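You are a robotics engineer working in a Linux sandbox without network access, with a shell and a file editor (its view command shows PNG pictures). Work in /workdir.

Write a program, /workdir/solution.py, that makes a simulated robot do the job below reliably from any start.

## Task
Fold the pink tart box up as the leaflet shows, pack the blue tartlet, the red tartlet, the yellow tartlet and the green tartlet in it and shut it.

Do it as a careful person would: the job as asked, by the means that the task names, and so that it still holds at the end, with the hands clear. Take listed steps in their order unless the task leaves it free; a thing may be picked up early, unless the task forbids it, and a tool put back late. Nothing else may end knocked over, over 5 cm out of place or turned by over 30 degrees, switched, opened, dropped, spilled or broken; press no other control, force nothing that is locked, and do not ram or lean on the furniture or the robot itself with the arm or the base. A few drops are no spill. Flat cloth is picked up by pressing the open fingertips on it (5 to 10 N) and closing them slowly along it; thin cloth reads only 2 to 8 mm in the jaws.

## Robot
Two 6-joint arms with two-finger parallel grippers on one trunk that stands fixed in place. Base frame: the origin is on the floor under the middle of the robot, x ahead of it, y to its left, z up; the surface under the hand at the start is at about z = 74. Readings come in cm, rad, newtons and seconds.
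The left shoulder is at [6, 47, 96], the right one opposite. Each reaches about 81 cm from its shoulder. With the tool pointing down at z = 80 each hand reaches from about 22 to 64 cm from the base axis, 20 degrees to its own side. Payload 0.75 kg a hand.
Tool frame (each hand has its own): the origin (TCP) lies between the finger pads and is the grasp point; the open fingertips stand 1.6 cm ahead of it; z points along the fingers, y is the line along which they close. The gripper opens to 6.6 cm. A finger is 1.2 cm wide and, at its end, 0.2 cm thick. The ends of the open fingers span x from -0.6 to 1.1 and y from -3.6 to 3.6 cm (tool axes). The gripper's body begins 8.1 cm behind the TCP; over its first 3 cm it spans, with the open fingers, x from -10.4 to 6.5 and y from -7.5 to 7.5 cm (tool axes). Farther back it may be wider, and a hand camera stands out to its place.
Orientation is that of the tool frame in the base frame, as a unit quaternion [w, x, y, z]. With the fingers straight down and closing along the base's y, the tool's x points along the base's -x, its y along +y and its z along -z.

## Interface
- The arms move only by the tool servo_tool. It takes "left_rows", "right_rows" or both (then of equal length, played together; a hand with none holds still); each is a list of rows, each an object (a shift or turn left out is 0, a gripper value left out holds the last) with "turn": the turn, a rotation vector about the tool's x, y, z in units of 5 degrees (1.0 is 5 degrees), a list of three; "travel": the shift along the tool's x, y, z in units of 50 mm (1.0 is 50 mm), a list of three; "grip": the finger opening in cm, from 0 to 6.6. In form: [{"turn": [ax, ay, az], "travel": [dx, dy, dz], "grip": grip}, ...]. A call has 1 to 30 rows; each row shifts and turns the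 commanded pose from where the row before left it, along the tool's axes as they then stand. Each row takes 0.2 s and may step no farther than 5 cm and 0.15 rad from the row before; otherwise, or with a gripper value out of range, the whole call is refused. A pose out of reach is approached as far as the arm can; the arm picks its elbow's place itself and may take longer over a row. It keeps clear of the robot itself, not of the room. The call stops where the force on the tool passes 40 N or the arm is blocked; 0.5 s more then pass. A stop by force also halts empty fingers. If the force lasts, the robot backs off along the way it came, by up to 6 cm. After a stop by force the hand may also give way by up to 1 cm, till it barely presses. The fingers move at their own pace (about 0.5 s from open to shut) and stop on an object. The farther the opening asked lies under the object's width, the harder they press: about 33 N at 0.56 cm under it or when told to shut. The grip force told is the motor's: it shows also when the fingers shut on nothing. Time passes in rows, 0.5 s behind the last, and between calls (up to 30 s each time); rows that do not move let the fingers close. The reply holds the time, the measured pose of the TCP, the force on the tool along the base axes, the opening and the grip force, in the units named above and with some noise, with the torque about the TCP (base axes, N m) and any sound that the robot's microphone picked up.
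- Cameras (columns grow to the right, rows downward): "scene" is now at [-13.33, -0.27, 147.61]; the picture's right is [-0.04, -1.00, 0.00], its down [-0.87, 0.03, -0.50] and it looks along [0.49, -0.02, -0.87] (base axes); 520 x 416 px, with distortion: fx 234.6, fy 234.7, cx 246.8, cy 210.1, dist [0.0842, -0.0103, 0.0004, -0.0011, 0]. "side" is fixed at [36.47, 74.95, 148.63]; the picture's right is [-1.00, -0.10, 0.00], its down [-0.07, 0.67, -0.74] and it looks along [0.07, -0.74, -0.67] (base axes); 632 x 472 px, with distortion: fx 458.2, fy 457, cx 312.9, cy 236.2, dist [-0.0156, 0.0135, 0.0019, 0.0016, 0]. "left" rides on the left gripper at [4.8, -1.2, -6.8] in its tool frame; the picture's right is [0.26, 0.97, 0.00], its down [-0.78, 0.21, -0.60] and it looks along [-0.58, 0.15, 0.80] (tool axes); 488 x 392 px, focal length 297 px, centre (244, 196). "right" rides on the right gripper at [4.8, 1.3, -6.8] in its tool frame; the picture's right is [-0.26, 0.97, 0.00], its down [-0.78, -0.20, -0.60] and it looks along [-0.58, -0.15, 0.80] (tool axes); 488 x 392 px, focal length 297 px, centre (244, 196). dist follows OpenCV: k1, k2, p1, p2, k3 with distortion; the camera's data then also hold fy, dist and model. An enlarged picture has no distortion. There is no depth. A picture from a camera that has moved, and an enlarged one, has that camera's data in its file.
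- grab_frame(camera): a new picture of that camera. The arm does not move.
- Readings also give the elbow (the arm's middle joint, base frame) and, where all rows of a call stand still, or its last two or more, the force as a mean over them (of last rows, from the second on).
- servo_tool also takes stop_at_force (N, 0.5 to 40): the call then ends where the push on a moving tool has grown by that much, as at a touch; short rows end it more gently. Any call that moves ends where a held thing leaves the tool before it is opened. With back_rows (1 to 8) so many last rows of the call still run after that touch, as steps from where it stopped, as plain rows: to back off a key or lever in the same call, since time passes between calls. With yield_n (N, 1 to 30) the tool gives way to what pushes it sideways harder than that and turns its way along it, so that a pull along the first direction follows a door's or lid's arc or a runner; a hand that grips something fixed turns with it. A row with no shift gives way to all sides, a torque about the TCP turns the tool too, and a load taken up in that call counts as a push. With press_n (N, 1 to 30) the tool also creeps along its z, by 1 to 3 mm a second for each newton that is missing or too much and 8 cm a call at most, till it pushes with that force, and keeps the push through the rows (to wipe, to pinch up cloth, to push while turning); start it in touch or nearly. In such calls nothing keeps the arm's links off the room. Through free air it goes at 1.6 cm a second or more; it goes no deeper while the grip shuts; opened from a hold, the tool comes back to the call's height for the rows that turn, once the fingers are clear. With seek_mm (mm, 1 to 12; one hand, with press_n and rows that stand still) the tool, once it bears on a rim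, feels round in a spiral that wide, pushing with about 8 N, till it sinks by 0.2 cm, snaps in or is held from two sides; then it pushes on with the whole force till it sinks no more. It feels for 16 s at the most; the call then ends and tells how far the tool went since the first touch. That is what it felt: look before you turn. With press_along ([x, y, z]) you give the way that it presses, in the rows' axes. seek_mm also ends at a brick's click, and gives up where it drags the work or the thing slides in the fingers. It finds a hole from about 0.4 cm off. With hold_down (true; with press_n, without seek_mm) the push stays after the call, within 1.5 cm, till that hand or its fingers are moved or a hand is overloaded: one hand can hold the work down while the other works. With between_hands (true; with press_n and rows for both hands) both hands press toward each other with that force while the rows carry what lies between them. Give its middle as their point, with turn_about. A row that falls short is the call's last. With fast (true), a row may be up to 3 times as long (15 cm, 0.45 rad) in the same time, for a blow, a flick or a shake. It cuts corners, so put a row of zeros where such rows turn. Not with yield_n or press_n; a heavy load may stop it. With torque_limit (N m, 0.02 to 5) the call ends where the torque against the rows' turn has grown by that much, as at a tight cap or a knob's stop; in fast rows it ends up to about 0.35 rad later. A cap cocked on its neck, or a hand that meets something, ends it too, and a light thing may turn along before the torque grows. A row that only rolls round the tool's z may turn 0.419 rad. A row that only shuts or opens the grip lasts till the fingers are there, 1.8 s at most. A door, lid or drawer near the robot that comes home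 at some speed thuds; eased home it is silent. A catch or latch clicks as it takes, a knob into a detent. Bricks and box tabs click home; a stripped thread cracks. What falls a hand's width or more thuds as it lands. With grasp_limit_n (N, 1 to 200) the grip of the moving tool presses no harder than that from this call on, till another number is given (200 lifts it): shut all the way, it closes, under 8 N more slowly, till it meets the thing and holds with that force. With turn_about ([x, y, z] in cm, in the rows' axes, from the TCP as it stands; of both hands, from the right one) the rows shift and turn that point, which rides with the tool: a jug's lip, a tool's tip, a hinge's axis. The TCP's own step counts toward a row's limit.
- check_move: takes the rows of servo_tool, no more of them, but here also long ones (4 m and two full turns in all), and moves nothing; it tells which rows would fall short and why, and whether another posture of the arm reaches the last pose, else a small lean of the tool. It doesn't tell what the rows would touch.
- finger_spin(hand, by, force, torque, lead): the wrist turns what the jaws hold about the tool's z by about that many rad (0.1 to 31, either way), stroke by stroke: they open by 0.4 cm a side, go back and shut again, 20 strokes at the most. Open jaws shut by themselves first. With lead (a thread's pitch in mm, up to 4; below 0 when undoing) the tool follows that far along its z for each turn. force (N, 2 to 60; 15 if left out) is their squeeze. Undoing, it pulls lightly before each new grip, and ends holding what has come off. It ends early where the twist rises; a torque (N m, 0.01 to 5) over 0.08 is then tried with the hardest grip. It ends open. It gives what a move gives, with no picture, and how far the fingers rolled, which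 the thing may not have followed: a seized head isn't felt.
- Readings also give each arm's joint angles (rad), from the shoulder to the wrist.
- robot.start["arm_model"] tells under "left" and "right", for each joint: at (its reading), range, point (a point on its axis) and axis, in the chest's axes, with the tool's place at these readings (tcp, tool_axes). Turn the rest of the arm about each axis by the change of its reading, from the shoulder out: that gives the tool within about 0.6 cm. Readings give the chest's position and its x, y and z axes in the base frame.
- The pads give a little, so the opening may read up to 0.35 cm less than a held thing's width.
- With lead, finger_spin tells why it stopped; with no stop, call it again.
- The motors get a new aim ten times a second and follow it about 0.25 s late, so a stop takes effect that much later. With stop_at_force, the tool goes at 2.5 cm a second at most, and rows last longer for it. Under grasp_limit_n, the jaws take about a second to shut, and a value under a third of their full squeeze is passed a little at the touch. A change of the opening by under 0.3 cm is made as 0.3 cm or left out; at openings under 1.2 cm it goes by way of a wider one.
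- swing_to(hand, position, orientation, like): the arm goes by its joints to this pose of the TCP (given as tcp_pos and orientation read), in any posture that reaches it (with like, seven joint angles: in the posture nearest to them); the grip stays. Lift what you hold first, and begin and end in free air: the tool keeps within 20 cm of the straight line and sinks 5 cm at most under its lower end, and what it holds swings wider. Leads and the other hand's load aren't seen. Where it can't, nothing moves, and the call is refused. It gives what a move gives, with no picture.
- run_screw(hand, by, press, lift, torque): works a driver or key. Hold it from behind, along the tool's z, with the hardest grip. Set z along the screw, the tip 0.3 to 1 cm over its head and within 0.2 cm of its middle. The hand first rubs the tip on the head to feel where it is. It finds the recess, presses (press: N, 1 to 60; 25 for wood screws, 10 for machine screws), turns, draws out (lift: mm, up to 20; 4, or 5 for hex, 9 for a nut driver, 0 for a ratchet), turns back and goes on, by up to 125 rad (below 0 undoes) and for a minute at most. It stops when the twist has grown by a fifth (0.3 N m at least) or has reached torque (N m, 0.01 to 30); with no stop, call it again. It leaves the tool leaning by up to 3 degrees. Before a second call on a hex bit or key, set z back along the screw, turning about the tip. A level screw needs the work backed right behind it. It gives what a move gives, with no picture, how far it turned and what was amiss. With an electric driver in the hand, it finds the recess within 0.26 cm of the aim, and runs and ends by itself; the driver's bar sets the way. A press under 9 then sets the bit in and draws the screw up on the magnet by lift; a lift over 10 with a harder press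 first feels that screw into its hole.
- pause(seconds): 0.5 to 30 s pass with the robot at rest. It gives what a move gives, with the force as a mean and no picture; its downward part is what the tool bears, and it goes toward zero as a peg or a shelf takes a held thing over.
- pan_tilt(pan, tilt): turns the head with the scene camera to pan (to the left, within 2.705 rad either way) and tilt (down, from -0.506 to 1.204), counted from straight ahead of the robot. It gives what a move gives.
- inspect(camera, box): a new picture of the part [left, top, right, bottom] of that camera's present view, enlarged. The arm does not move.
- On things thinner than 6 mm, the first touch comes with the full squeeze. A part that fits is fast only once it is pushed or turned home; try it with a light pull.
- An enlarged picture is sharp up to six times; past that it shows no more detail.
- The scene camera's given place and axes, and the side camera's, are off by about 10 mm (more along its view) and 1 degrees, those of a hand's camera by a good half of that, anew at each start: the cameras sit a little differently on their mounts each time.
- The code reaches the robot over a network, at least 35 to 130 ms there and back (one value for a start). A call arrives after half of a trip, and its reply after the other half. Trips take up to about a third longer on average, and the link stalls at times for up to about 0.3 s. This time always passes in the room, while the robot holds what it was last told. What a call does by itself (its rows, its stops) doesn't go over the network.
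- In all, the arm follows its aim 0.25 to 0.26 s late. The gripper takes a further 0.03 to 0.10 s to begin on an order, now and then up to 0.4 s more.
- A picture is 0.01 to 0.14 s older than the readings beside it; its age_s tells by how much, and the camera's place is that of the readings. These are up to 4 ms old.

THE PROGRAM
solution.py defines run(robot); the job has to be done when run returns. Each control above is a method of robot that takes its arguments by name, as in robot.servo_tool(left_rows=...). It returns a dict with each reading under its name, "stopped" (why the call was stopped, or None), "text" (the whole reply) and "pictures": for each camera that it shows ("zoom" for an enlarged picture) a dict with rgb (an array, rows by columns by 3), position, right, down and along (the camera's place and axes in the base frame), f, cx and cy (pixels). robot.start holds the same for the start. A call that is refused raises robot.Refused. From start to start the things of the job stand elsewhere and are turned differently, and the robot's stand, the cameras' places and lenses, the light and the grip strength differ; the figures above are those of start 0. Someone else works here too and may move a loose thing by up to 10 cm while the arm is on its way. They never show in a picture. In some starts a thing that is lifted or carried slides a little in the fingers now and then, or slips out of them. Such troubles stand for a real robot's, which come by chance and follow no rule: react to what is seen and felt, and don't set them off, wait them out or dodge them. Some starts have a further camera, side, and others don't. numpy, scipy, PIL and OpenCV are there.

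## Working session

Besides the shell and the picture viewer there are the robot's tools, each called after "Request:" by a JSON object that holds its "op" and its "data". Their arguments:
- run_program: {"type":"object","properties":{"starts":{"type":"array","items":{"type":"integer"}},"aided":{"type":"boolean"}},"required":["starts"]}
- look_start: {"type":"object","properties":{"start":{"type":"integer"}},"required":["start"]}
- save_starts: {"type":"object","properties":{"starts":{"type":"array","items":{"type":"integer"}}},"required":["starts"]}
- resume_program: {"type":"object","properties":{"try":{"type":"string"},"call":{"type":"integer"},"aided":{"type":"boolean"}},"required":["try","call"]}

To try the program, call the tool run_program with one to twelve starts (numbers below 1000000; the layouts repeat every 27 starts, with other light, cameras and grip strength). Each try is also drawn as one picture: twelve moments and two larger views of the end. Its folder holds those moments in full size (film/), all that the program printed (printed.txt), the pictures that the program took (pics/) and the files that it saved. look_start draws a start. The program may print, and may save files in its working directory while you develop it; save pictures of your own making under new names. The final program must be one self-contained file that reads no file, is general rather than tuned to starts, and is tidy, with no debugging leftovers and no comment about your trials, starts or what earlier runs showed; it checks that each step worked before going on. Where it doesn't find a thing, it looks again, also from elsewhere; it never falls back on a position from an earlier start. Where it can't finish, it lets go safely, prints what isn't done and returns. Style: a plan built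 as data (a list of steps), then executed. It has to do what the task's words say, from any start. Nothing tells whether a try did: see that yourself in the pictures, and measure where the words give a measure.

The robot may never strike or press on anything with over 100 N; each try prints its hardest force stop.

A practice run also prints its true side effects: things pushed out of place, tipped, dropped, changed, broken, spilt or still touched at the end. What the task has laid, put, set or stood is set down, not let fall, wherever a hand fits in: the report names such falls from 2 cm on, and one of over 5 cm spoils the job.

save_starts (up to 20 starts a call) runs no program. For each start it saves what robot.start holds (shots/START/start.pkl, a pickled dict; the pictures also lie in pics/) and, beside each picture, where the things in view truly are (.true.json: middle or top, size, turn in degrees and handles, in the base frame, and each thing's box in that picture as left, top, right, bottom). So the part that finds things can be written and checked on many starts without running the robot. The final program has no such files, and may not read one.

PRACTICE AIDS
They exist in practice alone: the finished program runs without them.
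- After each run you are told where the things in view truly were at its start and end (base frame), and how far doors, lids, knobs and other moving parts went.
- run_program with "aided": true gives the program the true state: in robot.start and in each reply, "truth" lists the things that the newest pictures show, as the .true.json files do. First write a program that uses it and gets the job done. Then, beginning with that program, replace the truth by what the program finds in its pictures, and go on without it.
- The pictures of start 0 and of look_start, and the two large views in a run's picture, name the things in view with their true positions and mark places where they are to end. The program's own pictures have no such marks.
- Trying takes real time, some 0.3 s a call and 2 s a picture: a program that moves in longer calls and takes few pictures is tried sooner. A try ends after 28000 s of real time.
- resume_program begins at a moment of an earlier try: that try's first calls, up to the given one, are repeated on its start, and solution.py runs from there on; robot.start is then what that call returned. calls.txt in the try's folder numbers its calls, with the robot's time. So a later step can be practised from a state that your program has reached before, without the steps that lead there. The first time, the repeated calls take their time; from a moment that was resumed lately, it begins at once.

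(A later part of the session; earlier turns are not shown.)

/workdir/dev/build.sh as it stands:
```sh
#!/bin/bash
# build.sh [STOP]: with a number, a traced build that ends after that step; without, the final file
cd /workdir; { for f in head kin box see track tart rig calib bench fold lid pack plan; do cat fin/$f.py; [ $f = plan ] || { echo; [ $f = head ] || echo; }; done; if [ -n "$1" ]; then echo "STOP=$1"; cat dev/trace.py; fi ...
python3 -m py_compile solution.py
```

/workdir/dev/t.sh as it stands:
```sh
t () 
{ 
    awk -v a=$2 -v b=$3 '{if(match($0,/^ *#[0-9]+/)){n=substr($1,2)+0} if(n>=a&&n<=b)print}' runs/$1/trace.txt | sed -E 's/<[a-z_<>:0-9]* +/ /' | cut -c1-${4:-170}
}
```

```bash
cd /workdir; cat runs/054_start9/log.txt | cut -c1-250; . dev/t.sh; t 054_start9 0 1000 150 | head -60
```

```text
resumed /workdir/runs/052_start9/s12.npy 3.011
   #298 servo_tool ['stopped in row 11 (right hand): the held thing left the tool; the commanded pose is now the measured one']
   #316 servo_tool ['heard: click, click']
12 #284 t692  and lock its tabs  frw=90(90) wt=86(86) iw=94(94) bw=0(-0) 40.4,-4.4,-3 
resumed /workdir/runs/052_start9/s12.npy 3.011
#283 look 40.0,-3.7,-2.4 v279/10 err 0.06,-0.38,-0.4 frw=51 iw=78 wt=0 WRONG iw=78(73) wt=0(6) 4.7s
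#285 look 40.0,-3.7,-2.3 v282/9 err 0.07,-0.38,-0.3  WRONG iw=78(73) wt=1(6) 0.2s
#286 look 40.0,-3.7,-2.3 v281/9 err 0.07,-0.38,-0.3  WRONG iw=77(73) wt=1(6) 0.2s
   choose (0, 22, 90) [ 2.8  1.7 13.4  5.5 25.6  1.4 23.5 22.1]
#287 travel:900 L -0.9,2.4,8.6 e-0.9,0.8,-1.9 g0.00 P0 F12 | nbe=91 fbe=93 ns=90 fs=90 nfe=89 iw=73 ffe=89 frw=49 wt=6 box=39.9,-3.3,-2 blu=33.7,43.1,
#288 hover:923 L -0.5,2.0,0.5 e-0.5,0.4,-1.0 g0.00 P0 F8 | box=40.0,-3.4,-2 
#289 settle:673 L -0.5,1.9,0.5 e-0.5,0.3,-0.9 g0.00 P0 F11 | frw=48 box=40.0,-3.5,-2 
#290 settle:673 L -0.2,1.9,1.0 e-0.2,0.3,-0.5 g0.00 P0 F4 |  
#291 settle:673 L -0.1,1.8,1.1 e-0.1,0.2,-0.4 g0.00 P0 F4 |  
#292 look 40.1,-3.9,-2.3 v230/11 err 0.05,-0.36,-0.3  WRONG iw=77(73) 0.2s
#293 plant:928 L -0.1,1.9,0.5 e-0.0,0.2,0.0 g0.00 P14 F22 | box=40.1,-3.6,-2 
#294 look 40.2,-4.0,-2.2 v235/6 err 0.06,-0.40,-0.2   0.2s
   choose None [ 2.2  2.7  7.7 15.1  2.1  2.2 30.  19.8]
#295 travel:900 R 3.4,-14.3,13.0 e-0.1,-0.1,-0.9 g6.36 P0 F6 |  
#296 hover:923 R 3.2,-14.2,8.9 e-0.3,-0.0,-1.0 g6.36 P0 F3 |  
#297 roll_over:1204 R 3.2,-9.3,4.9 e-0.3,-0.2,-1.0 g6.36 P0 F8 | iw=96 wt=7 frw=53 
   #298 servo_tool ['stopped in row 11 (right hand): the held thing left the tool; the commanded pose is now the measured one']
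#299 roll_over:1205 L -0.1,2.2,0.4 e0.1,0.3,-0.0 g0.00 P14 F19 R 3.8,-6.7,3.8 e0.3,-0.1,0.2 g4.25 P2 F11 | iw=117 wt=5 frw=79 nfe=90 box=40.3,-3.5,-1 
#299 roll_over:1205 R 3.8,-6.7,3.8 e0.3,-0.1,0.2 g4.25 P2 F11 |  
#300 rise:886 L 0.2,1.8,13.3 e0.3,-0.1,0.9 g0.00 P0 F4 | iw=118 wt=4 frw=80 nfe=89 
#301 travel:900 L -9.5,45.2,23.6 e0.1,-0.2,1.1 g0.00 P0 F7 | box=40.3,-3.4,-1 
#302 roll_over:1208 R 3.9,-7.5,2.9 e0.4,0.0,0.3 g2.22 P1 F8 | ffe=90 iw=139 wt=13 frw=90 nfe=90 ns=91 box=40.4,-4.1,-2 
#303 roll_over:1209 R 3.9,-8.0,2.4 e0.4,-0.1,0.1 g1.00 P5 F8 | iw=125 frw=91 wt=50 fs=91 box=40.5,-4.0,-2 
#304 look 40.5,-4.3,-2.0 v207/3 err -0.03,-0.34,-0.0  WRONG iw=121(125) wt=59(51) 0.2s
   choose (-35, 20, -90) [ 2.2  1.7 11.2 19.7  1.2  3.3  3.7 34.8]
#305 travel:900 L -8.4,-4.4,11.7 e0.2,0.2,0.5 g0.00 P0 F9 | iw=120 frw=90 wt=59 
#306 lock_front:1226 L -5.5,-7.8,7.9 e0.1,-0.1,0.7 g0.00 P0 F11 |  
#307 settle:673 L -5.5,-7.7,7.4 e0.1,-0.1,0.2 g0.00 P0 F11 |  
#308 settle:673 L -5.6,-7.6,7.2 e-0.0,0.0,-0.1 g0.00 P0 F9 |  
#309 plant:928 L -5.3,-7.5,6.4 e0.3,0.1,0.2 g0.00 P8 F11 |  
#310 lock_front:1229 R 3.6,-7.8,2.2 e0.4,-0.3,-0.1 g0.89 P0 F1 | iw=119 wt=60 
#311 bear:936 L -5.3,-7.5,6.4 e0.3,0.1,0.1 g0.00 P12 F16 | iw=118 wt=61 
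#312 bear:936 L -5.3,-7.5,6.4 e0.3,0.1,0.1 g0.00 P14 F20 | iw=117 wt=62 
#313 lock_front:1233 R 3.5,-7.8,2.2 e0.4,-0.3,-0.1 g0.89 P0 F1 | iw=116 wt=63 
#314 lock_front:1234 | iw=113 wt=67 
#315 bear:936 L -5.3,-7.4,6.2 e0.2,0.2,0.0 g0.00 P17 F22 | iw=107 wt=74 
   #316 servo_tool ['heard: click, click']
#316 bear:936 L -5.4,-7.3,6.2 e0.2,0.3,-0.1 g0.00 P19 F23 | iw=100 wt=80 
#317 bear:936 L -5.4,-7.3,6.2 e0.2,0.4,-0.1 g0.00 P20 F25 |  
#318 lock_front:1233 R 3.5,-7.8,2.1 e0.4,-0.3,-0.2 g0.89 P0 F2 |  
#319 lock_front:1234 | box=40.5,-3.9,-2 
#320 lock_front:1238 R 3.5,-7.8,2.1 e0.3,-0.3,-0.2 g2.59 P0 F1 | iw=95 wt=85 
#321 lock_front:1239 L -5.5,-7.8,8.1 e0.1,-0.2,0.4 g0.00 P0 F5 | iw=94 wt=86 box=40.4,-4.0,-2 
#322 lock_front:1240 L -8.1,-5.0,12.6 e0.5,-0.4,1.4 g0.00 P0 F11 |  
#323 lock_front:1241 R 3.7,-7.9,8.8 e0.2,-0.1,-0.3 g2.59 P0 F5 |  
#324 rise:886 L -8.5,-4.9,13.7 e0.1,-0.3,1.0 g0.00 P0 F6 |  
#325 travel:900 L -9.4,45.4,23.9 e0.4,-0.3,1.5 g0.00 P0 F7 |  
#326 rise:886 R 3.7,-8.0,12.3 e0.2,-0.2,-0.3 g2.59 P0 F4 |  
#327 travel:900 R -6.9,-37.9,23.0 e-0.1,-0.3,0.5 g2.59 P0 F6 |  
#328 look 40.4,-4.4,-2.6 v229/4 err 0.03,-0.40,-0.6   0.2s
12 #284 t692  and lock its tabs  frw=90(90) wt=86(86) iw=94(94) bw=0(-0) 40.4,-4.4,-3 
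```

```bash
cd /workdir; : > dev/resume; dev/build.sh 99
```

```text
(no output)
```

Request:
{"op": "run_program", "data": {"starts": [0,2,6,7,11,13,14,15,16,17,18,20], "aided": true}}

```text
start 0: the program ran to its end; ended at 668 s after 351 calls; force stops 1, the hardest at 40 N; side effects: tartbox on the floor; picture: runs/055_start0/film.png
truly, at the start (base frame, cm): pink tart box middle [41.4, -17.4, 74.1], turned -6.0 degrees; blue tartlet middle [41.5, 23.2, 75.4], turned -20.0 degrees; pink tart box inside top [41.4, -17.2, 74.3], turned -6.0 degrees; red tartlet middle [43.9, 36.4, 75.4], turned 59.0 degrees; yellow tartlet middle [28.6, -50.3, 75.4], turned -179.0 degrees; green tartlet middle [59.4, -36.7, 75.4], turned -41.0 degrees; pink tart box front wall middle [40.3, -28.4, 74.1], turned to -0.0 degrees (shut 90.0, open 0.0); pink tart box wall top middle [40.0, -31.5, 74.1], turned to -0.0 degrees (shut 90.0, open 0.0); pink tart box left lid wing middle [33.7, 5.4, 74.1], turned to 0.0 degrees (shut 90.0, open 0.0); pink tart box inner wall middle [39.7, -34.7, 74.1], turned to -0.0 degrees (shut 90.0, open 0.0); pink tart box left front ear middle [29.4, -27.0, 74.1], turned to -0.0 degrees (shut 90.0, open 0.0); pink tart box left back ear middle [31.5, -5.6, 74.1], turned to 0.0 degrees (shut 90.0, open 0.0); pink tart box left side middle [30.4, -16.3, 74.1], turned to -0.0 degrees (shut 90.0, open 0.0); pink tart box right front ear middle [51.3, -29.2, 74.1], turned to -0.0 degrees (shut 90.0, open 0.0); pink tart box lid middle [43.5, 4.0, 74.1], turned to 0.0 degrees (shut 90.0, open 0.0); pink tart box right side middle [52.4, -18.5, 74.1], turned to -0.0 degrees (shut 90.0, open 0.0)
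truly, at the end (base frame, cm): pink tart box middle [41.1, -37.9, 0.2], turned 89.0 degrees; blue tartlet middle [35.4, 41.3, 75.4], turned 3.0 degrees; red tartlet middle [47.1, 43.7, 75.4], turned 70.0 degrees; yellow tartlet middle [28.6, -50.3, 75.4], turned -179.0 degrees; green tartlet middle [59.4, -36.7, 75.4], turned -41.0 degrees
truly, parts that move: pink tart box front wall turns from 90 (shut) to 0 (open) degrees: -0 at the start, -0.2 to 90.5 on the way, 38.5 at the end; pink tart box wall top turns from 90 (shut) to 0 (open) degrees: -0 at the start, -2.8 to 60.3 on the way, 33.3 at the end; pink tart box left lid wing turns from 90 (shut) to 0 (open) degrees: 0 at the start, 0 to 0.2 on the way, 0.2 at the end; pink tart box inner wall turns from 90 (shut) to 0 (open) degrees: -0 at the start, -0 to 132 on the way, 78.4 at the end; pink tart box left front ear turns from 90 (shut) to 0 (open) degrees: -0 at the start, -58.4 to 153.5 on the way, 88.1 at the end; pink tart box left back ear turns from 90 (shut) to 0 (open) degrees: 0 at the start, -58.3 to 155 on the way, 72.3 at the end; pink tart box left side turns from 90 (shut) to 0 (open) degrees: -0 at the start, -0 to 154.9 on the way, 88.3 at the end; pink tart box right front ear turns from 90 (shut) to 0 (open) degrees: -0 at the start, -72.6 to 155.3 on the way, 89.6 at the end

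start 2: the program ran to its end; ended at 1585 s after 806 calls; force stops 0; side effects: none; picture: runs/055_start2/film.png
truly, at the start (base frame, cm): pink tart box middle [45.0, 8.9, 74.1], turned -35.0 degrees; blue tartlet middle [37.8, 38.3, 75.4], turned 127.0 degrees; pink tart box inside top [45.1, 9.1, 74.3], turned -35.0 degrees; red tartlet middle [56.2, 46.1, 75.4], turned -152.0 degrees; yellow tartlet middle [32.4, -28.7, 75.4], turned -178.0 degrees; green tartlet middle [47.2, -22.0, 75.4], turned -22.0 degrees; pink tart box left back ear middle [42.2, 24.0, 74.1], turned to 0.0 degrees (shut 90.0, open 0.0); pink tart box left side middle [36.0, 15.2, 74.1], turned to -0.0 degrees (shut 90.0, open 0.0); pink tart box inner wall middle [35.1, -5.3, 74.1], turned to -0.0 degrees (shut 90.0, open 0.0); pink tart box left lid wing middle [49.4, 32.5, 74.1], turned to 0.0 degrees (shut 90.0, open 0.0); pink tart box wall top middle [36.9, -2.7, 74.1], turned to -0.0 degrees (shut 90.0, open 0.0); pink tart box front wall middle [38.7, -0.1, 74.1], turned to -0.0 degrees (shut 90.0, open 0.0); pink tart box back wall middle [51.3, 18.0, 74.1], turned to -0.0 degrees (shut 90.0, open 0.0); pink tart box right front ear middle [47.9, -6.2, 74.1], turned to -0.0 degrees (shut 90.0, open 0.0); pink tart box left front ear middle [29.9, 6.4, 74.1], turned to -0.0 degrees (shut 90.0, open 0.0); pink tart box lid middle [57.4, 26.6, 74.1], turned to 0.0 degrees (shut 90.0, open 0.0)
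truly, at the end (base frame, cm): pink tart box middle [39.9, -4.1, 74.1], turned 2.0 degrees; pink tart box inside top [39.9, -4.0, 74.3], turned 2.0 degrees; red tartlet middle [36.7, -6.0, 75.7], turned -162.0 degrees; yellow tartlet middle [36.7, 0.2, 75.7], turned -114.0 degrees; green tartlet middle [42.9, 0.7, 75.7], turned 0.0 degrees; pink tart box wall top middle [40.1, -12.0, 79.8], turned to 93.2 degrees (shut 90.0, open 0.0); pink tart box left front ear middle [34.9, -12.1, 77.0], turned to 89.6 degrees (shut 90.0, open 0.0); pink tart box front wall middle [40.1, -12.3, 77.0], turned to 89.5 degrees (shut 90.0, open 0.0); pink tart box inner wall middle [40.1, -11.6, 77.0], turned to 86.0 degrees (shut 90.0, open 0.0); pink tart box lid flap middle [40.1, -11.2, 76.9], turned to 85.8 degrees (shut 90.0, open 0.0); pink tart box right front ear middle [45.3, -11.8, 77.0], turned to 89.6 degrees (shut 90.0, open 0.0); pink tart box left side middle [31.7, -4.4, 77.0], turned to 89.8 degrees (shut 90.0, open 0.0); pink tart box left lid wing middle [32.1, -3.9, 77.4], turned to 88.7 degrees (shut 90.0, open 0.0); pink tart box left back ear middle [34.5, 3.5, 77.0], turned to 90.0 degrees (shut 90.0, open 0.0); pink tart box back wall middle [39.7, 4.1, 77.0], turned to 87.9 degrees (shut 90.0, open 0.0); pink tart box lid middle [39.9, -3.4, 79.6], turned to 94.0 degrees (shut 90.0, open 0.0)
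truly, parts that move: pink tart box left back ear turns from 90 (shut) to 0 (open) degrees: 0 at the start, -38.8 to 153.9 on the way, 90 at the end; pink tart box left side turns from 90 (shut) to 0 (open) degrees: -0 at the start, -0 to 149.5 on the way, 89.8 at the end; pink tart box inner wall turns from 90 (shut) to 0 (open) degrees: -0 at the start, -0 to 134.8 on the way, 86 at the end; pink tart box left lid wing turns from 90 (shut) to 0 (open) degrees: 0 at the start, 0 to 160.8 on the way, 88.7 at the end; pink tart box wall top turns from 90 (shut) to 0 (open) degrees: -0 at the start, -1.9 to 94.1 on the way, 93.2 at the end; pink tart box front wall turns from 90 (shut) to 0 (open) degrees: -0 at the start, -0.2 to 90.6 on the way, 89.5 at the end; pink tart box back wall turns from 90 (shut) to 0 (open) degrees: -0 at the start, -0.8 to 90.5 on the way, 87.9 at the end; pink tart box right front ear turns from 90 (shut) to 0 (open) degrees: -0 at the start, -70.7 to 156.6 on the way, 89.6 at the end

start 6: the program ran to its end; ended at 1509 s after 740 calls; force stops 0; side effects: none; picture: runs/055_start6/film.png
truly, at the start (base frame, cm): pink tart box middle [41.7, 8.2, 74.1], turned 31.0 degrees; blue tartlet middle [44.3, 40.7, 75.4], turned 88.0 degrees; pink tart box inside top [41.6, 8.3, 74.3], turned 31.0 degrees; red tartlet middle [46.6, 50.9, 75.4], turned 143.0 degrees; yellow tartlet middle [49.5, -25.4, 75.4], turned -178.0 degrees; green tartlet middle [57.3, -12.8, 75.4], turned 0.0 degrees; pink tart box left front ear middle [37.8, -6.7, 74.1], turned to -0.0 degrees (shut 90.0, open 0.0); pink tart box left side middle [32.2, 2.6, 74.1], turned to -0.0 degrees (shut 90.0, open 0.0); pink tart box front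 wall middle [47.4, -1.3, 74.1], turned to -0.0 degrees (shut 90.0, open 0.0); pink tart box wall top middle [49.0, -4.0, 74.1], turned to -0.0 degrees (shut 90.0, open 0.0); pink tart box inner wall middle [50.6, -6.7, 74.1], turned to -0.0 degrees (shut 90.0, open 0.0); pink tart box left back ear middle [26.8, 11.8, 74.1], turned to 0.0 degrees (shut 90.0, open 0.0); pink tart box right lid wing middle [39.0, 32.1, 74.1], turned to 0.0 degrees (shut 90.0, open 0.0); pink tart box back wall middle [36.1, 17.7, 74.1], turned to -0.0 degrees (shut 90.0, open 0.0); pink tart box right back ear middle [45.7, 23.1, 74.1], turned to 0.0 degrees (shut 90.0, open 0.0); pink tart box right front ear middle [56.7, 4.6, 74.1], turned to -0.0 degrees (shut 90.0, open 0.0)
truly, at the end (base frame, cm): pink tart box middle [39.3, -3.9, 74.1], turned 0.0 degrees; blue tartlet middle [42.2, -5.3, 75.7], turned 3.0 degrees; pink tart box inside top [39.3, -3.7, 74.3], turned 0.0 degrees; red tartlet middle [36.1, -5.4, 75.7], turned 117.0 degrees; yellow tartlet middle [42.3, 0.8, 75.7], turned -151.0 degrees; green tartlet middle [35.7, 1.0, 75.7], turned 99.0 degrees; pink tart box wall top middle [39.3, -11.7, 79.8], turned to 93.5 degrees (shut 90.0, open 0.0); pink tart box left front ear middle [34.1, -11.7, 77.0], turned to 89.6 degrees (shut 90.0, open 0.0); pink tart box front wall middle [39.3, -12.0, 77.0], turned to 89.5 degrees (shut 90.0, open 0.0); pink tart box inner wall middle [39.3, -11.3, 77.0], turned to 85.8 degrees (shut 90.0, open 0.0); pink tart box lid flap middle [39.3, -10.9, 76.8], turned to 85.3 degrees (shut 90.0, open 0.0); pink tart box right front ear middle [44.6, -11.7, 77.0], turned to 89.6 degrees (shut 90.0, open 0.0); pink tart box left side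 middle [31.1, -3.9, 77.0], turned to 89.8 degrees (shut 90.0, open 0.0); pink tart box left back ear middle [34.0, 3.9, 77.0], turned to 89.8 degrees (shut 90.0, open 0.0); pink tart box lid middle [39.3, -3.1, 79.5], turned to 94.5 degrees (shut 90.0, open 0.0); pink tart box left lid wing middle [31.5, -3.4, 77.3], turned to 88.2 degrees (shut 90.0, open 0.0)
truly, parts that move: pink tart box left front ear turns from 90 (shut) to 0 (open) degrees: -0 at the start, -38.6 to 156.4 on the way, 89.6 at the end; pink tart box left side turns from 90 (shut) to 0 (open) degrees: -0 at the start, -0 to 149.5 on the way, 89.8 at the end; pink tart box front wall turns from 90 (shut) to 0 (open) degrees: -0 at the start, -0.1 to 90.5 on the way, 89.5 at the end; pink tart box wall top turns from 90 (shut) to 0 (open) degrees: -0 at the start, -0 to 94.1 on the way, 93.5 at the end; pink tart box inner wall turns from 90 (shut) to 0 (open) degrees: -0 at the start, -0 to 110.7 on the way, 85.8 at the end; pink tart box left back ear turns from 90 (shut) to 0 (open) degrees: 0 at the start, -38.5 to 154.1 on the way, 89.8 at the end; pink tart box right lid wing turns from 90 (shut) to 0 (open) degrees: 0 at the start, 0 to 162 on the way, 95.3 at the end; pink tart box back wall turns from 90 (shut) to 0 (open) degrees: -0 at the start, -0.5 to 90.5 on the way, 87.9 at the end

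start 7: the program ran to its end; ended at 1132 s after 606 calls; force stops 0; side effects: tart red was dropped, not set down; red tartlet was let fall 5 cm into its place; picture: runs/055_start7/film.png
truly, at the start (base frame, cm): pink tart box middle [32.3, -4.8, 74.1], turned 168.0 degrees; blue tartlet middle [28.4, 22.9, 75.4], turned -155.0 degrees; pink tart box inside top [32.2, -5.0, 74.3], turned 168.0 degrees; red tartlet middle [56.6, 16.4, 75.4], turned 98.0 degrees; yellow tartlet middle [52.8, -35.3, 75.4], turned -115.0 degrees; green tartlet middle [28.9, -51.6, 75.4], turned -130.0 degrees; pink tart box front wall middle [34.5, 6.0, 74.1], turned to -0.0 degrees (shut 90.0, open 0.0); pink tart box wall top middle [35.2, 9.1, 74.1], turned to -0.0 degrees (shut 90.0, open 0.0); pink tart box inner wall middle [35.8, 12.2, 74.1], turned to -0.0 degrees (shut 90.0, open 0.0); pink tart box left front ear middle [45.2, 3.5, 74.1], turned to -0.0 degrees (shut 90.0, open 0.0); pink tart box right front ear middle [23.7, 8.0, 74.1], turned to -0.0 degrees (shut 90.0, open 0.0); pink tart box left side middle [43.1, -7.0, 74.1], turned to -0.0 degrees (shut 90.0, open 0.0); pink tart box right side middle [21.5, -2.5, 74.1], turned to -0.0 degrees (shut 90.0, open 0.0); pink tart box back wall middle [30.0, -15.6, 74.1], turned to -0.0 degrees (shut 90.0, open 0.0); pink tart box left back ear middle [40.8, -17.6, 74.1], turned to 0.0 degrees (shut 90.0, open 0.0); pink tart box right back ear middle [19.3, -13.1, 74.1], turned to 0.0 degrees (shut 90.0, open 0.0)
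truly, at the end (base frame, cm): pink tart box middle [39.7, 2.8, 74.1], turned 178.0 degrees; blue tartlet middle [36.6, -1.3, 75.7], turned 84.0 degrees; pink tart box inside top [39.7, 2.6, 74.3], turned 178.0 degrees; red tartlet middle [48.4, 29.7, 76.7], turned 143.0 degrees; yellow tartlet middle [52.8, -35.3, 75.4], turned -115.0 degrees; green tartlet middle [28.9, -51.6, 75.4], turned -130.0 degrees; pink tart box lid flap middle [38.9, -27.6, 76.2], turned to 57.6 degrees (shut 90.0, open 0.0); pink tart box right lid wing middle [31.7, -18.8, 76.3], turned to 96.8 degrees (shut 90.0, open 0.0); pink tart box lid middle [39.1, -18.7, 74.1], turned to -0.0 degrees (shut 90.0, open 0.0); pink tart box left lid wing middle [46.5, -19.2, 76.3], turned to 98.9 degrees (shut 90.0, open 0.0); pink tart box wall top middle [39.9, 10.7, 79.9], turned to 88.1 degrees (shut 90.0, open 0.0); pink tart box right front ear middle [34.7, 10.8, 77.0], turned to 89.6 degrees (shut 90.0, open 0.0); pink tart box front wall middle [39.9, 11.0, 77.0], turned to 89.5 degrees (shut 90.0, open 0.0); pink tart box inner wall middle [39.9, 10.3, 77.1], turned to 91.2 degrees (shut 90.0, open 0.0); pink tart box left front ear middle [45.1, 10.5, 77.0], turned to 89.6 degrees (shut 90.0, open 0.0); pink tart box back wall middle [39.4, -8.2, 74.1], turned to 0.0 degrees (shut 90.0, open 0.0)
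truly, parts that move: pink tart box front wall turns from 90 (shut) to 0 (open) degrees: -0 at the start, -0.2 to 90.5 on the way, 89.5 at the end; pink tart box wall top turns from 90 (shut) to 0 (open) degrees: -0 at the start, -2.6 to 89.5 on the way, 88.1 at the end; pink tart box inner wall turns from 90 (shut) to 0 (open) degrees: -0 at the start, -0 to 126.9 on the way, 91.2 at the end; pink tart box left front ear turns from 90 (shut) to 0 (open) degrees: -0 at the start, -70.9 to 153.3 on the way, 89.6 at the end; pink tart box right front ear turns from 90 (shut) to 0 (open) degrees: -0 at the start, -33.5 to 155.9 on the way, 89.6 at the end; pink tart box left side turns from 90 (shut) to 0 (open) degrees: -0 at the start, -0 to 158.7 on the way, 89.4 at the end; pink tart box right side turns from 90 (shut) to 0 (open) degrees: -0 at the start, -0 to 148.2 on the way, 89.1 at the end; pink tart box back wall turns from 90 (shut) to 0 (open) degrees: -0 at the start, -0.2 to 0.3 on the way, 0 at the end

start 11: the program ran to its end; ended at 1137 s after 608 calls; force stops 0; side effects: none; picture: runs/055_start11/film.png
truly, at the start (base frame, cm): pink tart box middle [47.2, 17.1, 74.1], turned 161.0 degrees; blue tartlet middle [29.3, 31.7, 75.4], turned -124.0 degrees; pink tart box inside top [47.2, 17.0, 74.3], turned 161.0 degrees; red tartlet middle [44.9, 44.8, 75.4], turned -9.0 degrees; yellow tartlet middle [58.2, -16.6, 75.4], turned 174.0 degrees; green tartlet middle [51.4, -36.4, 75.4], turned 173.0 degrees; pink tart box lid middle [40.3, -3.2, 74.1], turned to 0.0 degrees (shut 90.0, open 0.0); pink tart box right lid wing middle [30.8, -0.3, 74.1], turned to 0.0 degrees (shut 90.0, open 0.0); pink tart box lid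 flap middle [37.0, -12.7, 74.1], turned to 0.0 degrees (shut 90.0, open 0.0); pink tart box left lid wing middle [49.5, -6.7, 74.1], turned to 0.0 degrees (shut 90.0, open 0.0); pink tart box back wall middle [43.7, 6.7, 74.1], turned to -0.0 degrees (shut 90.0, open 0.0); pink tart box right back ear middle [33.3, 10.5, 74.1], turned to 0.0 degrees (shut 90.0, open 0.0); pink tart box right front ear middle [40.3, 30.9, 74.1], turned to -0.0 degrees (shut 90.0, open 0.0); pink tart box right side middle [36.8, 20.7, 74.1], turned to -0.0 degrees (shut 90.0, open 0.0); pink tart box left back ear middle [54.2, 3.4, 74.1], turned to 0.0 degrees (shut 90.0, open 0.0); pink tart box front wall middle [50.8, 27.6, 74.1], turned to -0.0 degrees (shut 90.0, open 0.0)
truly, at the end (base frame, cm): pink tart box middle [40.0, 4.7, 74.1], turned 178.0 degrees; blue tartlet middle [43.0, 0.4, 75.7], turned 154.0 degrees; pink tart box inside top [40.0, 4.5, 74.3], turned 178.0 degrees; red tartlet middle [36.4, 0.6, 75.7], turned 178.0 degrees; yellow tartlet middle [43.4, 6.4, 75.7], turned 158.0 degrees; green tartlet middle [36.9, 7.0, 75.7], turned -91.0 degrees; pink tart box wall top middle [40.2, 12.6, 79.8], turned to 91.7 degrees (shut 90.0, open 0.0); pink tart box right front ear middle [35.0, 12.7, 77.0], turned to 89.6 degrees (shut 90.0, open 0.0); pink tart box front wall middle [40.2, 12.9, 77.0], turned to 89.5 degrees (shut 90.0, open 0.0); pink tart box inner wall middle [40.2, 12.2, 77.0], turned to 87.6 degrees (shut 90.0, open 0.0); pink tart box lid flap middle [40.2, 11.7, 76.9], turned to 85.7 degrees (shut 90.0, open 0.0); pink tart box left front ear middle [45.4, 12.4, 77.0], turned to 89.6 degrees (shut 90.0, open 0.0); pink tart box right side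 middle [31.8, 4.9, 77.0], turned to 89.6 degrees (shut 90.0, open 0.0); pink tart box right lid wing middle [32.3, 4.5, 77.3], turned to 90.2 degrees (shut 90.0, open 0.0); pink tart box lid middle [40.0, 4.0, 79.5], turned to 94.2 degrees (shut 90.0, open 0.0); pink tart box right back ear middle [34.5, -3.0, 77.0], turned to 89.5 degrees (shut 90.0, open 0.0)
truly, parts that move: pink tart box lid turns from 90 (shut) to 0 (open) degrees: 0 at the start, -0.4 to 94.2 on the way, 94.2 at the end; pink tart box right lid wing turns from 90 (shut) to 0 (open) degrees: 0 at the start, 0 to 158.4 on the way, 90.2 at the end; pink tart box lid flap turns from 90 (shut) to 0 (open) degrees: 0 at the start, 0 to 132.2 on the way, 85.7 at the end; pink tart box left lid wing turns from 90 (shut) to 0 (open) degrees: 0 at the start, 0 to 172 on the way, 96.1 at the end; pink tart box back wall turns from 90 (shut) to 0 (open) degrees: -0 at the start, -0.1 to 90.6 on the way, 88.1 at the end; pink tart box right back ear turns from 90 (shut) to 0 (open) degrees: 0 at the start, -48.9 to 157 on the way, 89.5 at the end; pink tart box right front ear turns from 90 (shut) to 0 (open) degrees: -0 at the start, -48.9 to 153.6 on the way, 89.6 at the end; pink tart box right side turns from 90 (shut) to 0 (open) degrees: -0 at the start, -0 to 152.2 on the way, 89.6 at the end

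start 13: the program ran to its end; ended at 1140 s after 609 calls; force stops 0; side effects: none; picture: runs/055_start13/film.png
truly, at the start (base frame, cm): pink tart box middle [46.7, 6.4, 74.1], turned 16.0 degrees; blue tartlet middle [60.2, 31.0, 75.4], turned -148.0 degrees; pink tart box inside top [46.6, 6.6, 74.3], turned 16.0 degrees; red tartlet middle [58.4, 42.4, 75.4], turned -92.0 degrees; yellow tartlet middle [46.5, -28.2, 75.4], turned 152.0 degrees; green tartlet middle [59.5, -26.5, 75.4], turned -55.0 degrees; pink tart box left front ear middle [39.2, -7.0, 74.1], turned to -0.0 degrees (shut 90.0, open 0.0); pink tart box left side middle [36.1, 3.3, 74.1], turned to -0.0 degrees (shut 90.0, open 0.0); pink tart box lid middle [40.7, 27.1, 74.1], turned to 0.0 degrees (shut 90.0, open 0.0); pink tart box wall top middle [50.7, -7.2, 74.1], turned to -0.0 degrees (shut 90.0, open 0.0); pink tart box front wall middle [49.8, -4.2, 74.1], turned to -0.0 degrees (shut 90.0, open 0.0); pink tart box left lid wing middle [31.1, 24.6, 74.1], turned to 0.0 degrees (shut 90.0, open 0.0); pink tart box inner wall middle [51.6, -10.3, 74.1], turned to -0.0 degrees (shut 90.0, open 0.0); pink tart box lid flap middle [37.8, 36.7, 74.1], turned to 0.0 degrees (shut 90.0, open 0.0); pink tart box back wall middle [43.6, 17.0, 74.1], turned to -0.0 degrees (shut 90.0, open 0.0); pink tart box left back ear middle [33.1, 13.7, 74.1], turned to 0.0 degrees (shut 90.0, open 0.0)
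truly, at the end (base frame, cm): pink tart box middle [39.8, -4.3, 74.1], turned 2.0 degrees; blue tartlet middle [42.8, -5.8, 75.7], turned 174.0 degrees; pink tart box inside top [39.8, -4.1, 74.3], turned 2.0 degrees; red tartlet middle [36.5, -6.1, 75.7], turned -115.0 degrees; yellow tartlet middle [43.1, 0.5, 75.7], turned -179.0 degrees; green tartlet middle [36.9, -0.2, 75.7], turned 60.0 degrees; pink tart box wall top middle [40.0, -12.1, 79.8], turned to 92.3 degrees (shut 90.0, open 0.0); pink tart box left front ear middle [34.8, -12.3, 77.0], turned to 89.6 degrees (shut 90.0, open 0.0); pink tart box front wall middle [40.0, -12.5, 77.0], turned to 89.5 degrees (shut 90.0, open 0.0); pink tart box inner wall middle [40.0, -11.8, 77.0], turned to 87.0 degrees (shut 90.0, open 0.0); pink tart box lid flap middle [40.0, -11.3, 76.9], turned to 85.8 degrees (shut 90.0, open 0.0); pink tart box right front ear middle [45.2, -12.0, 77.0], turned to 89.6 degrees (shut 90.0, open 0.0); pink tart box left side middle [31.7, -4.5, 77.0], turned to 89.7 degrees (shut 90.0, open 0.0); pink tart box left back ear middle [34.4, 3.4, 77.0], turned to 90.0 degrees (shut 90.0, open 0.0); pink tart box back wall middle [39.6, 4.0, 77.0], turned to 87.9 degrees (shut 90.0, open 0.0); pink tart box left lid wing middle [32.1, -4.0, 77.4], turned to 89.4 degrees (shut 90.0, open 0.0)
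truly, parts that move: pink tart box left front ear turns from 90 (shut) to 0 (open) degrees: -0 at the start, -55.5 to 153.3 on the way, 89.6 at the end; pink tart box left side turns from 90 (shut) to 0 (open) degrees: -0 at the start, -0 to 154 on the way, 89.7 at the end; pink tart box lid turns from 90 (shut) to 0 (open) degrees: 0 at the start, -0.4 to 94 on the way, 94 at the end; pink tart box wall top turns from 90 (shut) to 0 (open) degrees: -0 at the start, -1.2 to 94 on the way, 92.3 at the end; pink tart box front wall turns from 90 (shut) to 0 (open) degrees: -0 at the start, -0.2 to 90.6 on the way, 89.5 at the end; pink tart box left lid wing turns from 90 (shut) to 0 (open) degrees: 0 at the start, 0 to 162.2 on the way, 89.4 at the end; pink tart box inner wall turns from 90 (shut) to 0 (open) degrees: -0 at the start, -0 to 138.1 on the way, 87 at the end; pink tart box lid flap turns from 90 (shut) to 0 (open) degrees: 0 at the start, 0 to 121 on the way, 85.8 at the end

start 14: the program ran to its end; ended at 1096 s after 577 calls; force stops 0; side effects: none; picture: runs/055_start14/film.png
truly, at the start (base frame, cm): pink tart box middle [45.1, -3.2, 74.1], turned 16.0 degrees; blue tartlet middle [64.8, 41.1, 75.4], turned -27.0 degrees; pink tart box inside top [45.1, -3.0, 74.3], turned 16.0 degrees; red tartlet middle [42.1, 43.0, 75.4], turned 133.0 degrees; yellow tartlet middle [69.7, -20.2, 75.4], turned -169.0 degrees; green tartlet middle [54.8, -30.5, 75.4], turned 51.0 degrees; pink tart box left front ear middle [37.5, -16.6, 74.1], turned to -0.0 degrees (shut 90.0, open 0.0); pink tart box left side middle [34.5, -6.2, 74.1], turned to -0.0 degrees (shut 90.0, open 0.0); pink tart box front wall middle [48.1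, -13.8, 74.1], turned to -0.0 degrees (shut 90.0, open 0.0); pink tart box left lid wing middle [29.6, 15.1, 74.1], turned to 0.0 degrees (shut 90.0, open 0.0); pink tart box wall top middle [49.0, -16.9, 74.1], turned to -0.0 degrees (shut 90.0, open 0.0); pink tart box left back ear middle [31.6, 4.1, 74.1], turned to 0.0 degrees (shut 90.0, open 0.0); pink tart box inner wall middle [49.9, -19.9, 74.1], turned to -0.0 degrees (shut 90.0, open 0.0); pink tart box lid middle [39.3, 17.5, 74.1], turned to 0.0 degrees (shut 90.0, open 0.0); pink tart box back wall middle [42.1, 7.4, 74.1], turned to -0.0 degrees (shut 90.0, open 0.0); pink tart box lid flap middle [36.5, 27.2, 74.1], turned to 0.0 degrees (shut 90.0, open 0.0)
truly, at the end (base frame, cm): pink tart box middle [39.6, -4.1, 74.1], turned 1.0 degrees; blue tartlet middle [42.5, -6.0, 75.7], turned -77.0 degrees; pink tart box inside top [39.6, -3.9, 74.3], turned 1.0 degrees; red tartlet middle [35.8, -6.0, 75.7], turned 118.0 degrees; yellow tartlet middle [42.9, 0.2, 75.7], turned -139.0 degrees; green tartlet middle [36.5, 0.1, 75.7], turned 161.0 degrees; pink tart box wall top middle [39.7, -12.0, 79.9], turned to 90.3 degrees (shut 90.0, open 0.0); pink tart box left front ear middle [34.5, -12.1, 77.0], turned to 89.6 degrees (shut 90.0, open 0.0); pink tart box front wall middle [39.7, -12.3, 77.0], turned to 89.5 degrees (shut 90.0, open 0.0); pink tart box inner wall middle [39.7, -11.6, 77.0], turned to 89.0 degrees (shut 90.0, open 0.0); pink tart box lid flap middle [39.7, -11.1, 77.1], turned to 86.6 degrees (shut 90.0, open 0.0); pink tart box right front ear middle [44.9, -11.9, 77.0], turned to 89.6 degrees (shut 90.0, open 0.0); pink tart box left side middle [31.4, -4.3, 77.0], turned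 to 89.6 degrees (shut 90.0, open 0.0); pink tart box lid middle [39.6, -3.4, 79.7], turned to 93.3 degrees (shut 90.0, open 0.0); pink tart box left lid wing middle [31.8, -3.8, 77.5], turned to 89.0 degrees (shut 90.0, open 0.0); pink tart box left back ear middle [34.2, 3.6, 77.0], turned to 90.1 degrees (shut 90.0, open 0.0)
truly, parts that move: pink tart box left front ear turns from 90 (shut) to 0 (open) degrees: -0 at the start, -52.5 to 154.1 on the way, 89.6 at the end; pink tart box left side turns from 90 (shut) to 0 (open) degrees: -0 at the start, -0 to 153.1 on the way, 89.6 at the end; pink tart box front wall turns from 90 (shut) to 0 (open) degrees: -0 at the start, -0.1 to 90.5 on the way, 89.5 at the end; pink tart box left lid wing turns from 90 (shut) to 0 (open) degrees: 0 at the start, 0 to 163.5 on the way, 89 at the end; pink tart box wall top turns from 90 (shut) to 0 (open) degrees: -0 at the start, -0.1 to 91.9 on the way, 90.3 at the end; pink tart box left back ear turns from 90 (shut) to 0 (open) degrees: 0 at the start, -52.5 to 154.3 on the way, 90.1 at the end; pink tart box inner wall turns from 90 (shut) to 0 (open) degrees: -0 at the start, -0.1 to 133.9 on the way, 89 at the end; pink tart box lid turns from 90 (shut) to 0 (open) degrees: 0 at the start, -0.4 to 94 on the way, 93.3 at the end

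start 15: the program ran to its end; ended at 1275 s after 675 calls; force stops 0; side effects: none; picture: runs/055_start15/film.png
truly, at the start (base frame, cm): pink tart box middle [40.9, 0.9, 74.1], turned -10.0 degrees; blue tartlet middle [69.7, 37.1, 75.4], turned 45.0 degrees; pink tart box inside top [40.9, 1.0, 74.3], turned -10.0 degrees; red tartlet middle [35.9, 36.3, 75.4], turned -31.0 degrees; yellow tartlet middle [41.1, -30.5, 75.4], turned 0.0 degrees; green tartlet middle [64.8, -31.1, 75.4], turned 0.0 degrees; pink tart box wall top middle [38.3, -13.1, 74.1], turned to -0.0 degrees (shut 90.0, open 0.0); pink tart box inner wall middle [37.7, -16.2, 74.1], turned to -0.0 degrees (shut 90.0, open 0.0); pink tart box front wall middle [38.9, -10.0, 74.1], turned to -0.0 degrees (shut 90.0, open 0.0); pink tart box left front ear middle [28.1, -7.7, 74.1], turned to -0.0 degrees (shut 90.0, open 0.0); pink tart box left side middle [30.1, 2.9, 74.1], turned to -0.0 degrees (shut 90.0, open 0.0); pink tart box right front ear middle [49.8, -11.7, 74.1], turned to -0.0 degrees (shut 90.0, open 0.0); pink tart box left back ear middle [32.0, 13.4, 74.1], turned to 0.0 degrees (shut 90.0, open 0.0); pink tart box back wall middle [42.9, 11.7, 74.1], turned to -0.0 degrees (shut 90.0, open 0.0); pink tart box left lid wing middle [35.1, 24.2, 74.1], turned to 0.0 degrees (shut 90.0, open 0.0); pink tart box right side middle [51.7, -1.1, 74.1], turned to -0.0 degrees (shut 90.0, open 0.0)
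truly, at the end (base frame, cm): pink tart box middle [39.1, -3.4, 74.1], turned 0.0 degrees; blue tartlet middle [35.7, -5.6, 75.7], turned -35.0 degrees; pink tart box inside top [39.1, -3.2, 74.3], turned 0.0 degrees; red tartlet middle [42.2, -5.4, 75.7], turned -97.0 degrees; yellow tartlet middle [42.2, 1.1, 75.7], turned 28.0 degrees; green tartlet middle [35.7, 1.0, 75.7], turned 124.0 degrees; pink tart box wall top middle [39.0, -11.2, 79.8], turned to 92.6 degrees (shut 90.0, open 0.0); pink tart box left front ear middle [33.8, -11.2, 77.0], turned to 89.6 degrees (shut 90.0, open 0.0); pink tart box front wall middle [39.0, -11.5, 77.0], turned to 89.5 degrees (shut 90.0, open 0.0); pink tart box inner wall middle [39.0, -10.8, 77.0], turned to 86.7 degrees (shut 90.0, open 0.0); pink tart box lid flap middle [39.0, -10.4, 77.0], turned to 86.2 degrees (shut 90.0, open 0.0); pink tart box left back ear middle [33.9, 4.5, 77.0], turned to 90.0 degrees (shut 90.0, open 0.0); pink tart box lid middle [39.1, -2.6, 79.6], turned to 93.6 degrees (shut 90.0, open 0.0); pink tart box left side middle [30.9, -3.3, 77.0], turned to 89.7 degrees (shut 90.0, open 0.0); pink tart box back wall middle [39.1, 4.9, 77.0], turned to 87.9 degrees (shut 90.0, open 0.0); pink tart box left lid wing middle [31.4, -2.9, 77.4], turned to 89.2 degrees (shut 90.0, open 0.0)
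truly, parts that move: pink tart box wall top turns from 90 (shut) to 0 (open) degrees: -0 at the start, -2.7 to 94 on the way, 92.6 at the end; pink tart box inner wall turns from 90 (shut) to 0 (open) degrees: -0 at the start, -0 to 132.9 on the way, 86.7 at the end; pink tart box front wall turns from 90 (shut) to 0 (open) degrees: -0 at the start, -0.2 to 90.5 on the way, 89.5 at the end; pink tart box left front ear turns from 90 (shut) to 0 (open) degrees: -0 at the start, -62.7 to 153.8 on the way, 89.6 at the end; pink tart box left side turns from 90 (shut) to 0 (open) degrees: -0 at the start, -0 to 156.2 on the way, 89.7 at the end; pink tart box right front ear turns from 90 (shut) to 0 (open) degrees: -0 at the start, -64.7 to 153.2 on the way, 89.6 at the end; pink tart box left back ear turns from 90 (shut) to 0 (open) degrees: 0 at the start, -62.6 to 153.5 on the way, 90 at the end; pink tart box back wall turns from 90 (shut) to 0 (open) degrees: -0 at the start, -0.4 to 90.5 on the way, 87.9 at the end

start 16: the program ran to its end; ended at 1218 s after 640 calls; force stops 0; side effects: none; picture: runs/055_start16/film.png
truly, at the start (base frame, cm): pink tart box middle [35.0, -8.8, 74.1], turned -34.0 degrees; blue tartlet middle [31.5, 23.4, 75.4], turned -21.0 degrees; pink tart box inside top [35.1, -8.6, 74.3], turned -34.0 degrees; red tartlet middle [48.0, 38.8, 75.4], turned -50.0 degrees; yellow tartlet middle [34.0, -40.5, 75.4], turned -60.0 degrees; green tartlet middle [44.6, -42.2, 75.4], turned 45.0 degrees; pink tart box right front ear middle [38.1, -23.9, 74.1], turned to -0.0 degrees (shut 90.0, open 0.0); pink tart box left back ear middle [31.9, 6.3, 74.1], turned to 0.0 degrees (shut 90.0, open 0.0);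 pink tart box left lid wing middle [39.1, 14.9, 74.1], turned to 0.0 degrees (shut 90.0, open 0.0); pink tart box right side middle [44.2, -15.0, 74.1], turned to -0.0 degrees (shut 90.0, open 0.0); pink tart box wall top middle [27.1, -20.6, 74.1], turned to -0.0 degrees (shut 90.0, open 0.0); pink tart box front wall middle [28.9, -17.9, 74.1], turned to -0.0 degrees (shut 90.0, open 0.0); pink tart box inner wall middle [25.3, -23.2, 74.1], turned to -0.0 degrees (shut 90.0, open 0.0); pink tart box back wall middle [41.2, 0.4, 74.1], turned to -0.0 degrees (shut 90.0, open 0.0); pink tart box lid middle [47.1, 9.1, 74.1], turned to 0.0 degrees (shut 90.0, open 0.0); pink tart box left side middle [25.9, -2.6, 74.1], turned to -0.0 degrees (shut 90.0, open 0.0)
truly, at the end (base frame, cm): pink tart box middle [39.6, -3.9, 74.1], turned -1.0 degrees; blue tartlet middle [36.6, -5.8, 75.7], turned -58.0 degrees; pink tart box inside top [39.6, -3.8, 74.3], turned -1.0 degrees; red tartlet middle [42.8, -5.9, 75.7], turned -114.0 degrees; yellow tartlet middle [42.8, 0.5, 75.7], turned -70.0 degrees; green tartlet middle [36.6, 0.2, 75.7], turned 176.0 degrees; pink tart box wall top middle [39.5, -11.8, 79.8], turned to 92.5 degrees (shut 90.0, open 0.0); pink tart box left front ear middle [34.3, -11.7, 77.0], turned to 89.6 degrees (shut 90.0, open 0.0); pink tart box front wall middle [39.5, -12.1, 77.0], turned to 89.5 degrees (shut 90.0, open 0.0); pink tart box inner wall middle [39.5, -11.4, 77.0], turned to 86.8 degrees (shut 90.0, open 0.0); pink tart box lid flap middle [39.5, -11.0, 76.9], turned to 85.6 degrees (shut 90.0, open 0.0); pink tart box right front ear middle [44.7, -11.8, 77.0], turned to 89.6 degrees (shut 90.0, open 0.0); pink tart box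 left back ear middle [34.5, 3.9, 77.0], turned to 90.1 degrees (shut 90.0, open 0.0); pink tart box left side middle [31.5, -3.8, 77.0], turned to 90.1 degrees (shut 90.0, open 0.0); pink tart box lid middle [39.6, -3.2, 79.5], turned to 94.3 degrees (shut 90.0, open 0.0); pink tart box back wall middle [39.7, 4.3, 77.0], turned to 88.0 degrees (shut 90.0, open 0.0)
truly, parts that move: pink tart box right front ear turns from 90 (shut) to 0 (open) degrees: -0 at the start, -67.9 to 156 on the way, 89.6 at the end; pink tart box left back ear turns from 90 (shut) to 0 (open) degrees: 0 at the start, -60.4 to 154.5 on the way, 90.1 at the end; pink tart box left lid wing turns from 90 (shut) to 0 (open) degrees: 0 at the start, 0 to 159.5 on the way, 88.9 at the end; pink tart box right side turns from 90 (shut) to 0 (open) degrees: -0 at the start, -0 to 157.9 on the way, 90.2 at the end; pink tart box wall top turns from 90 (shut) to 0 (open) degrees: -0 at the start, -2.5 to 94.1 on the way, 92.5 at the end; pink tart box front wall turns from 90 (shut) to 0 (open) degrees: -0 at the start, -0.2 to 90.6 on the way, 89.5 at the end; pink tart box inner wall turns from 90 (shut) to 0 (open) degrees: -0 at the start, -0 to 137.6 on the way, 86.8 at the end; pink tart box back wall turns from 90 (shut) to 0 (open) degrees: -0 at the start, -0.3 to 90.5 on the way, 88 at the end

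start 17: the program ran to its end; ended at 1145 s after 602 calls; force stops 0; side effects: none; picture: runs/055_start17/film.png
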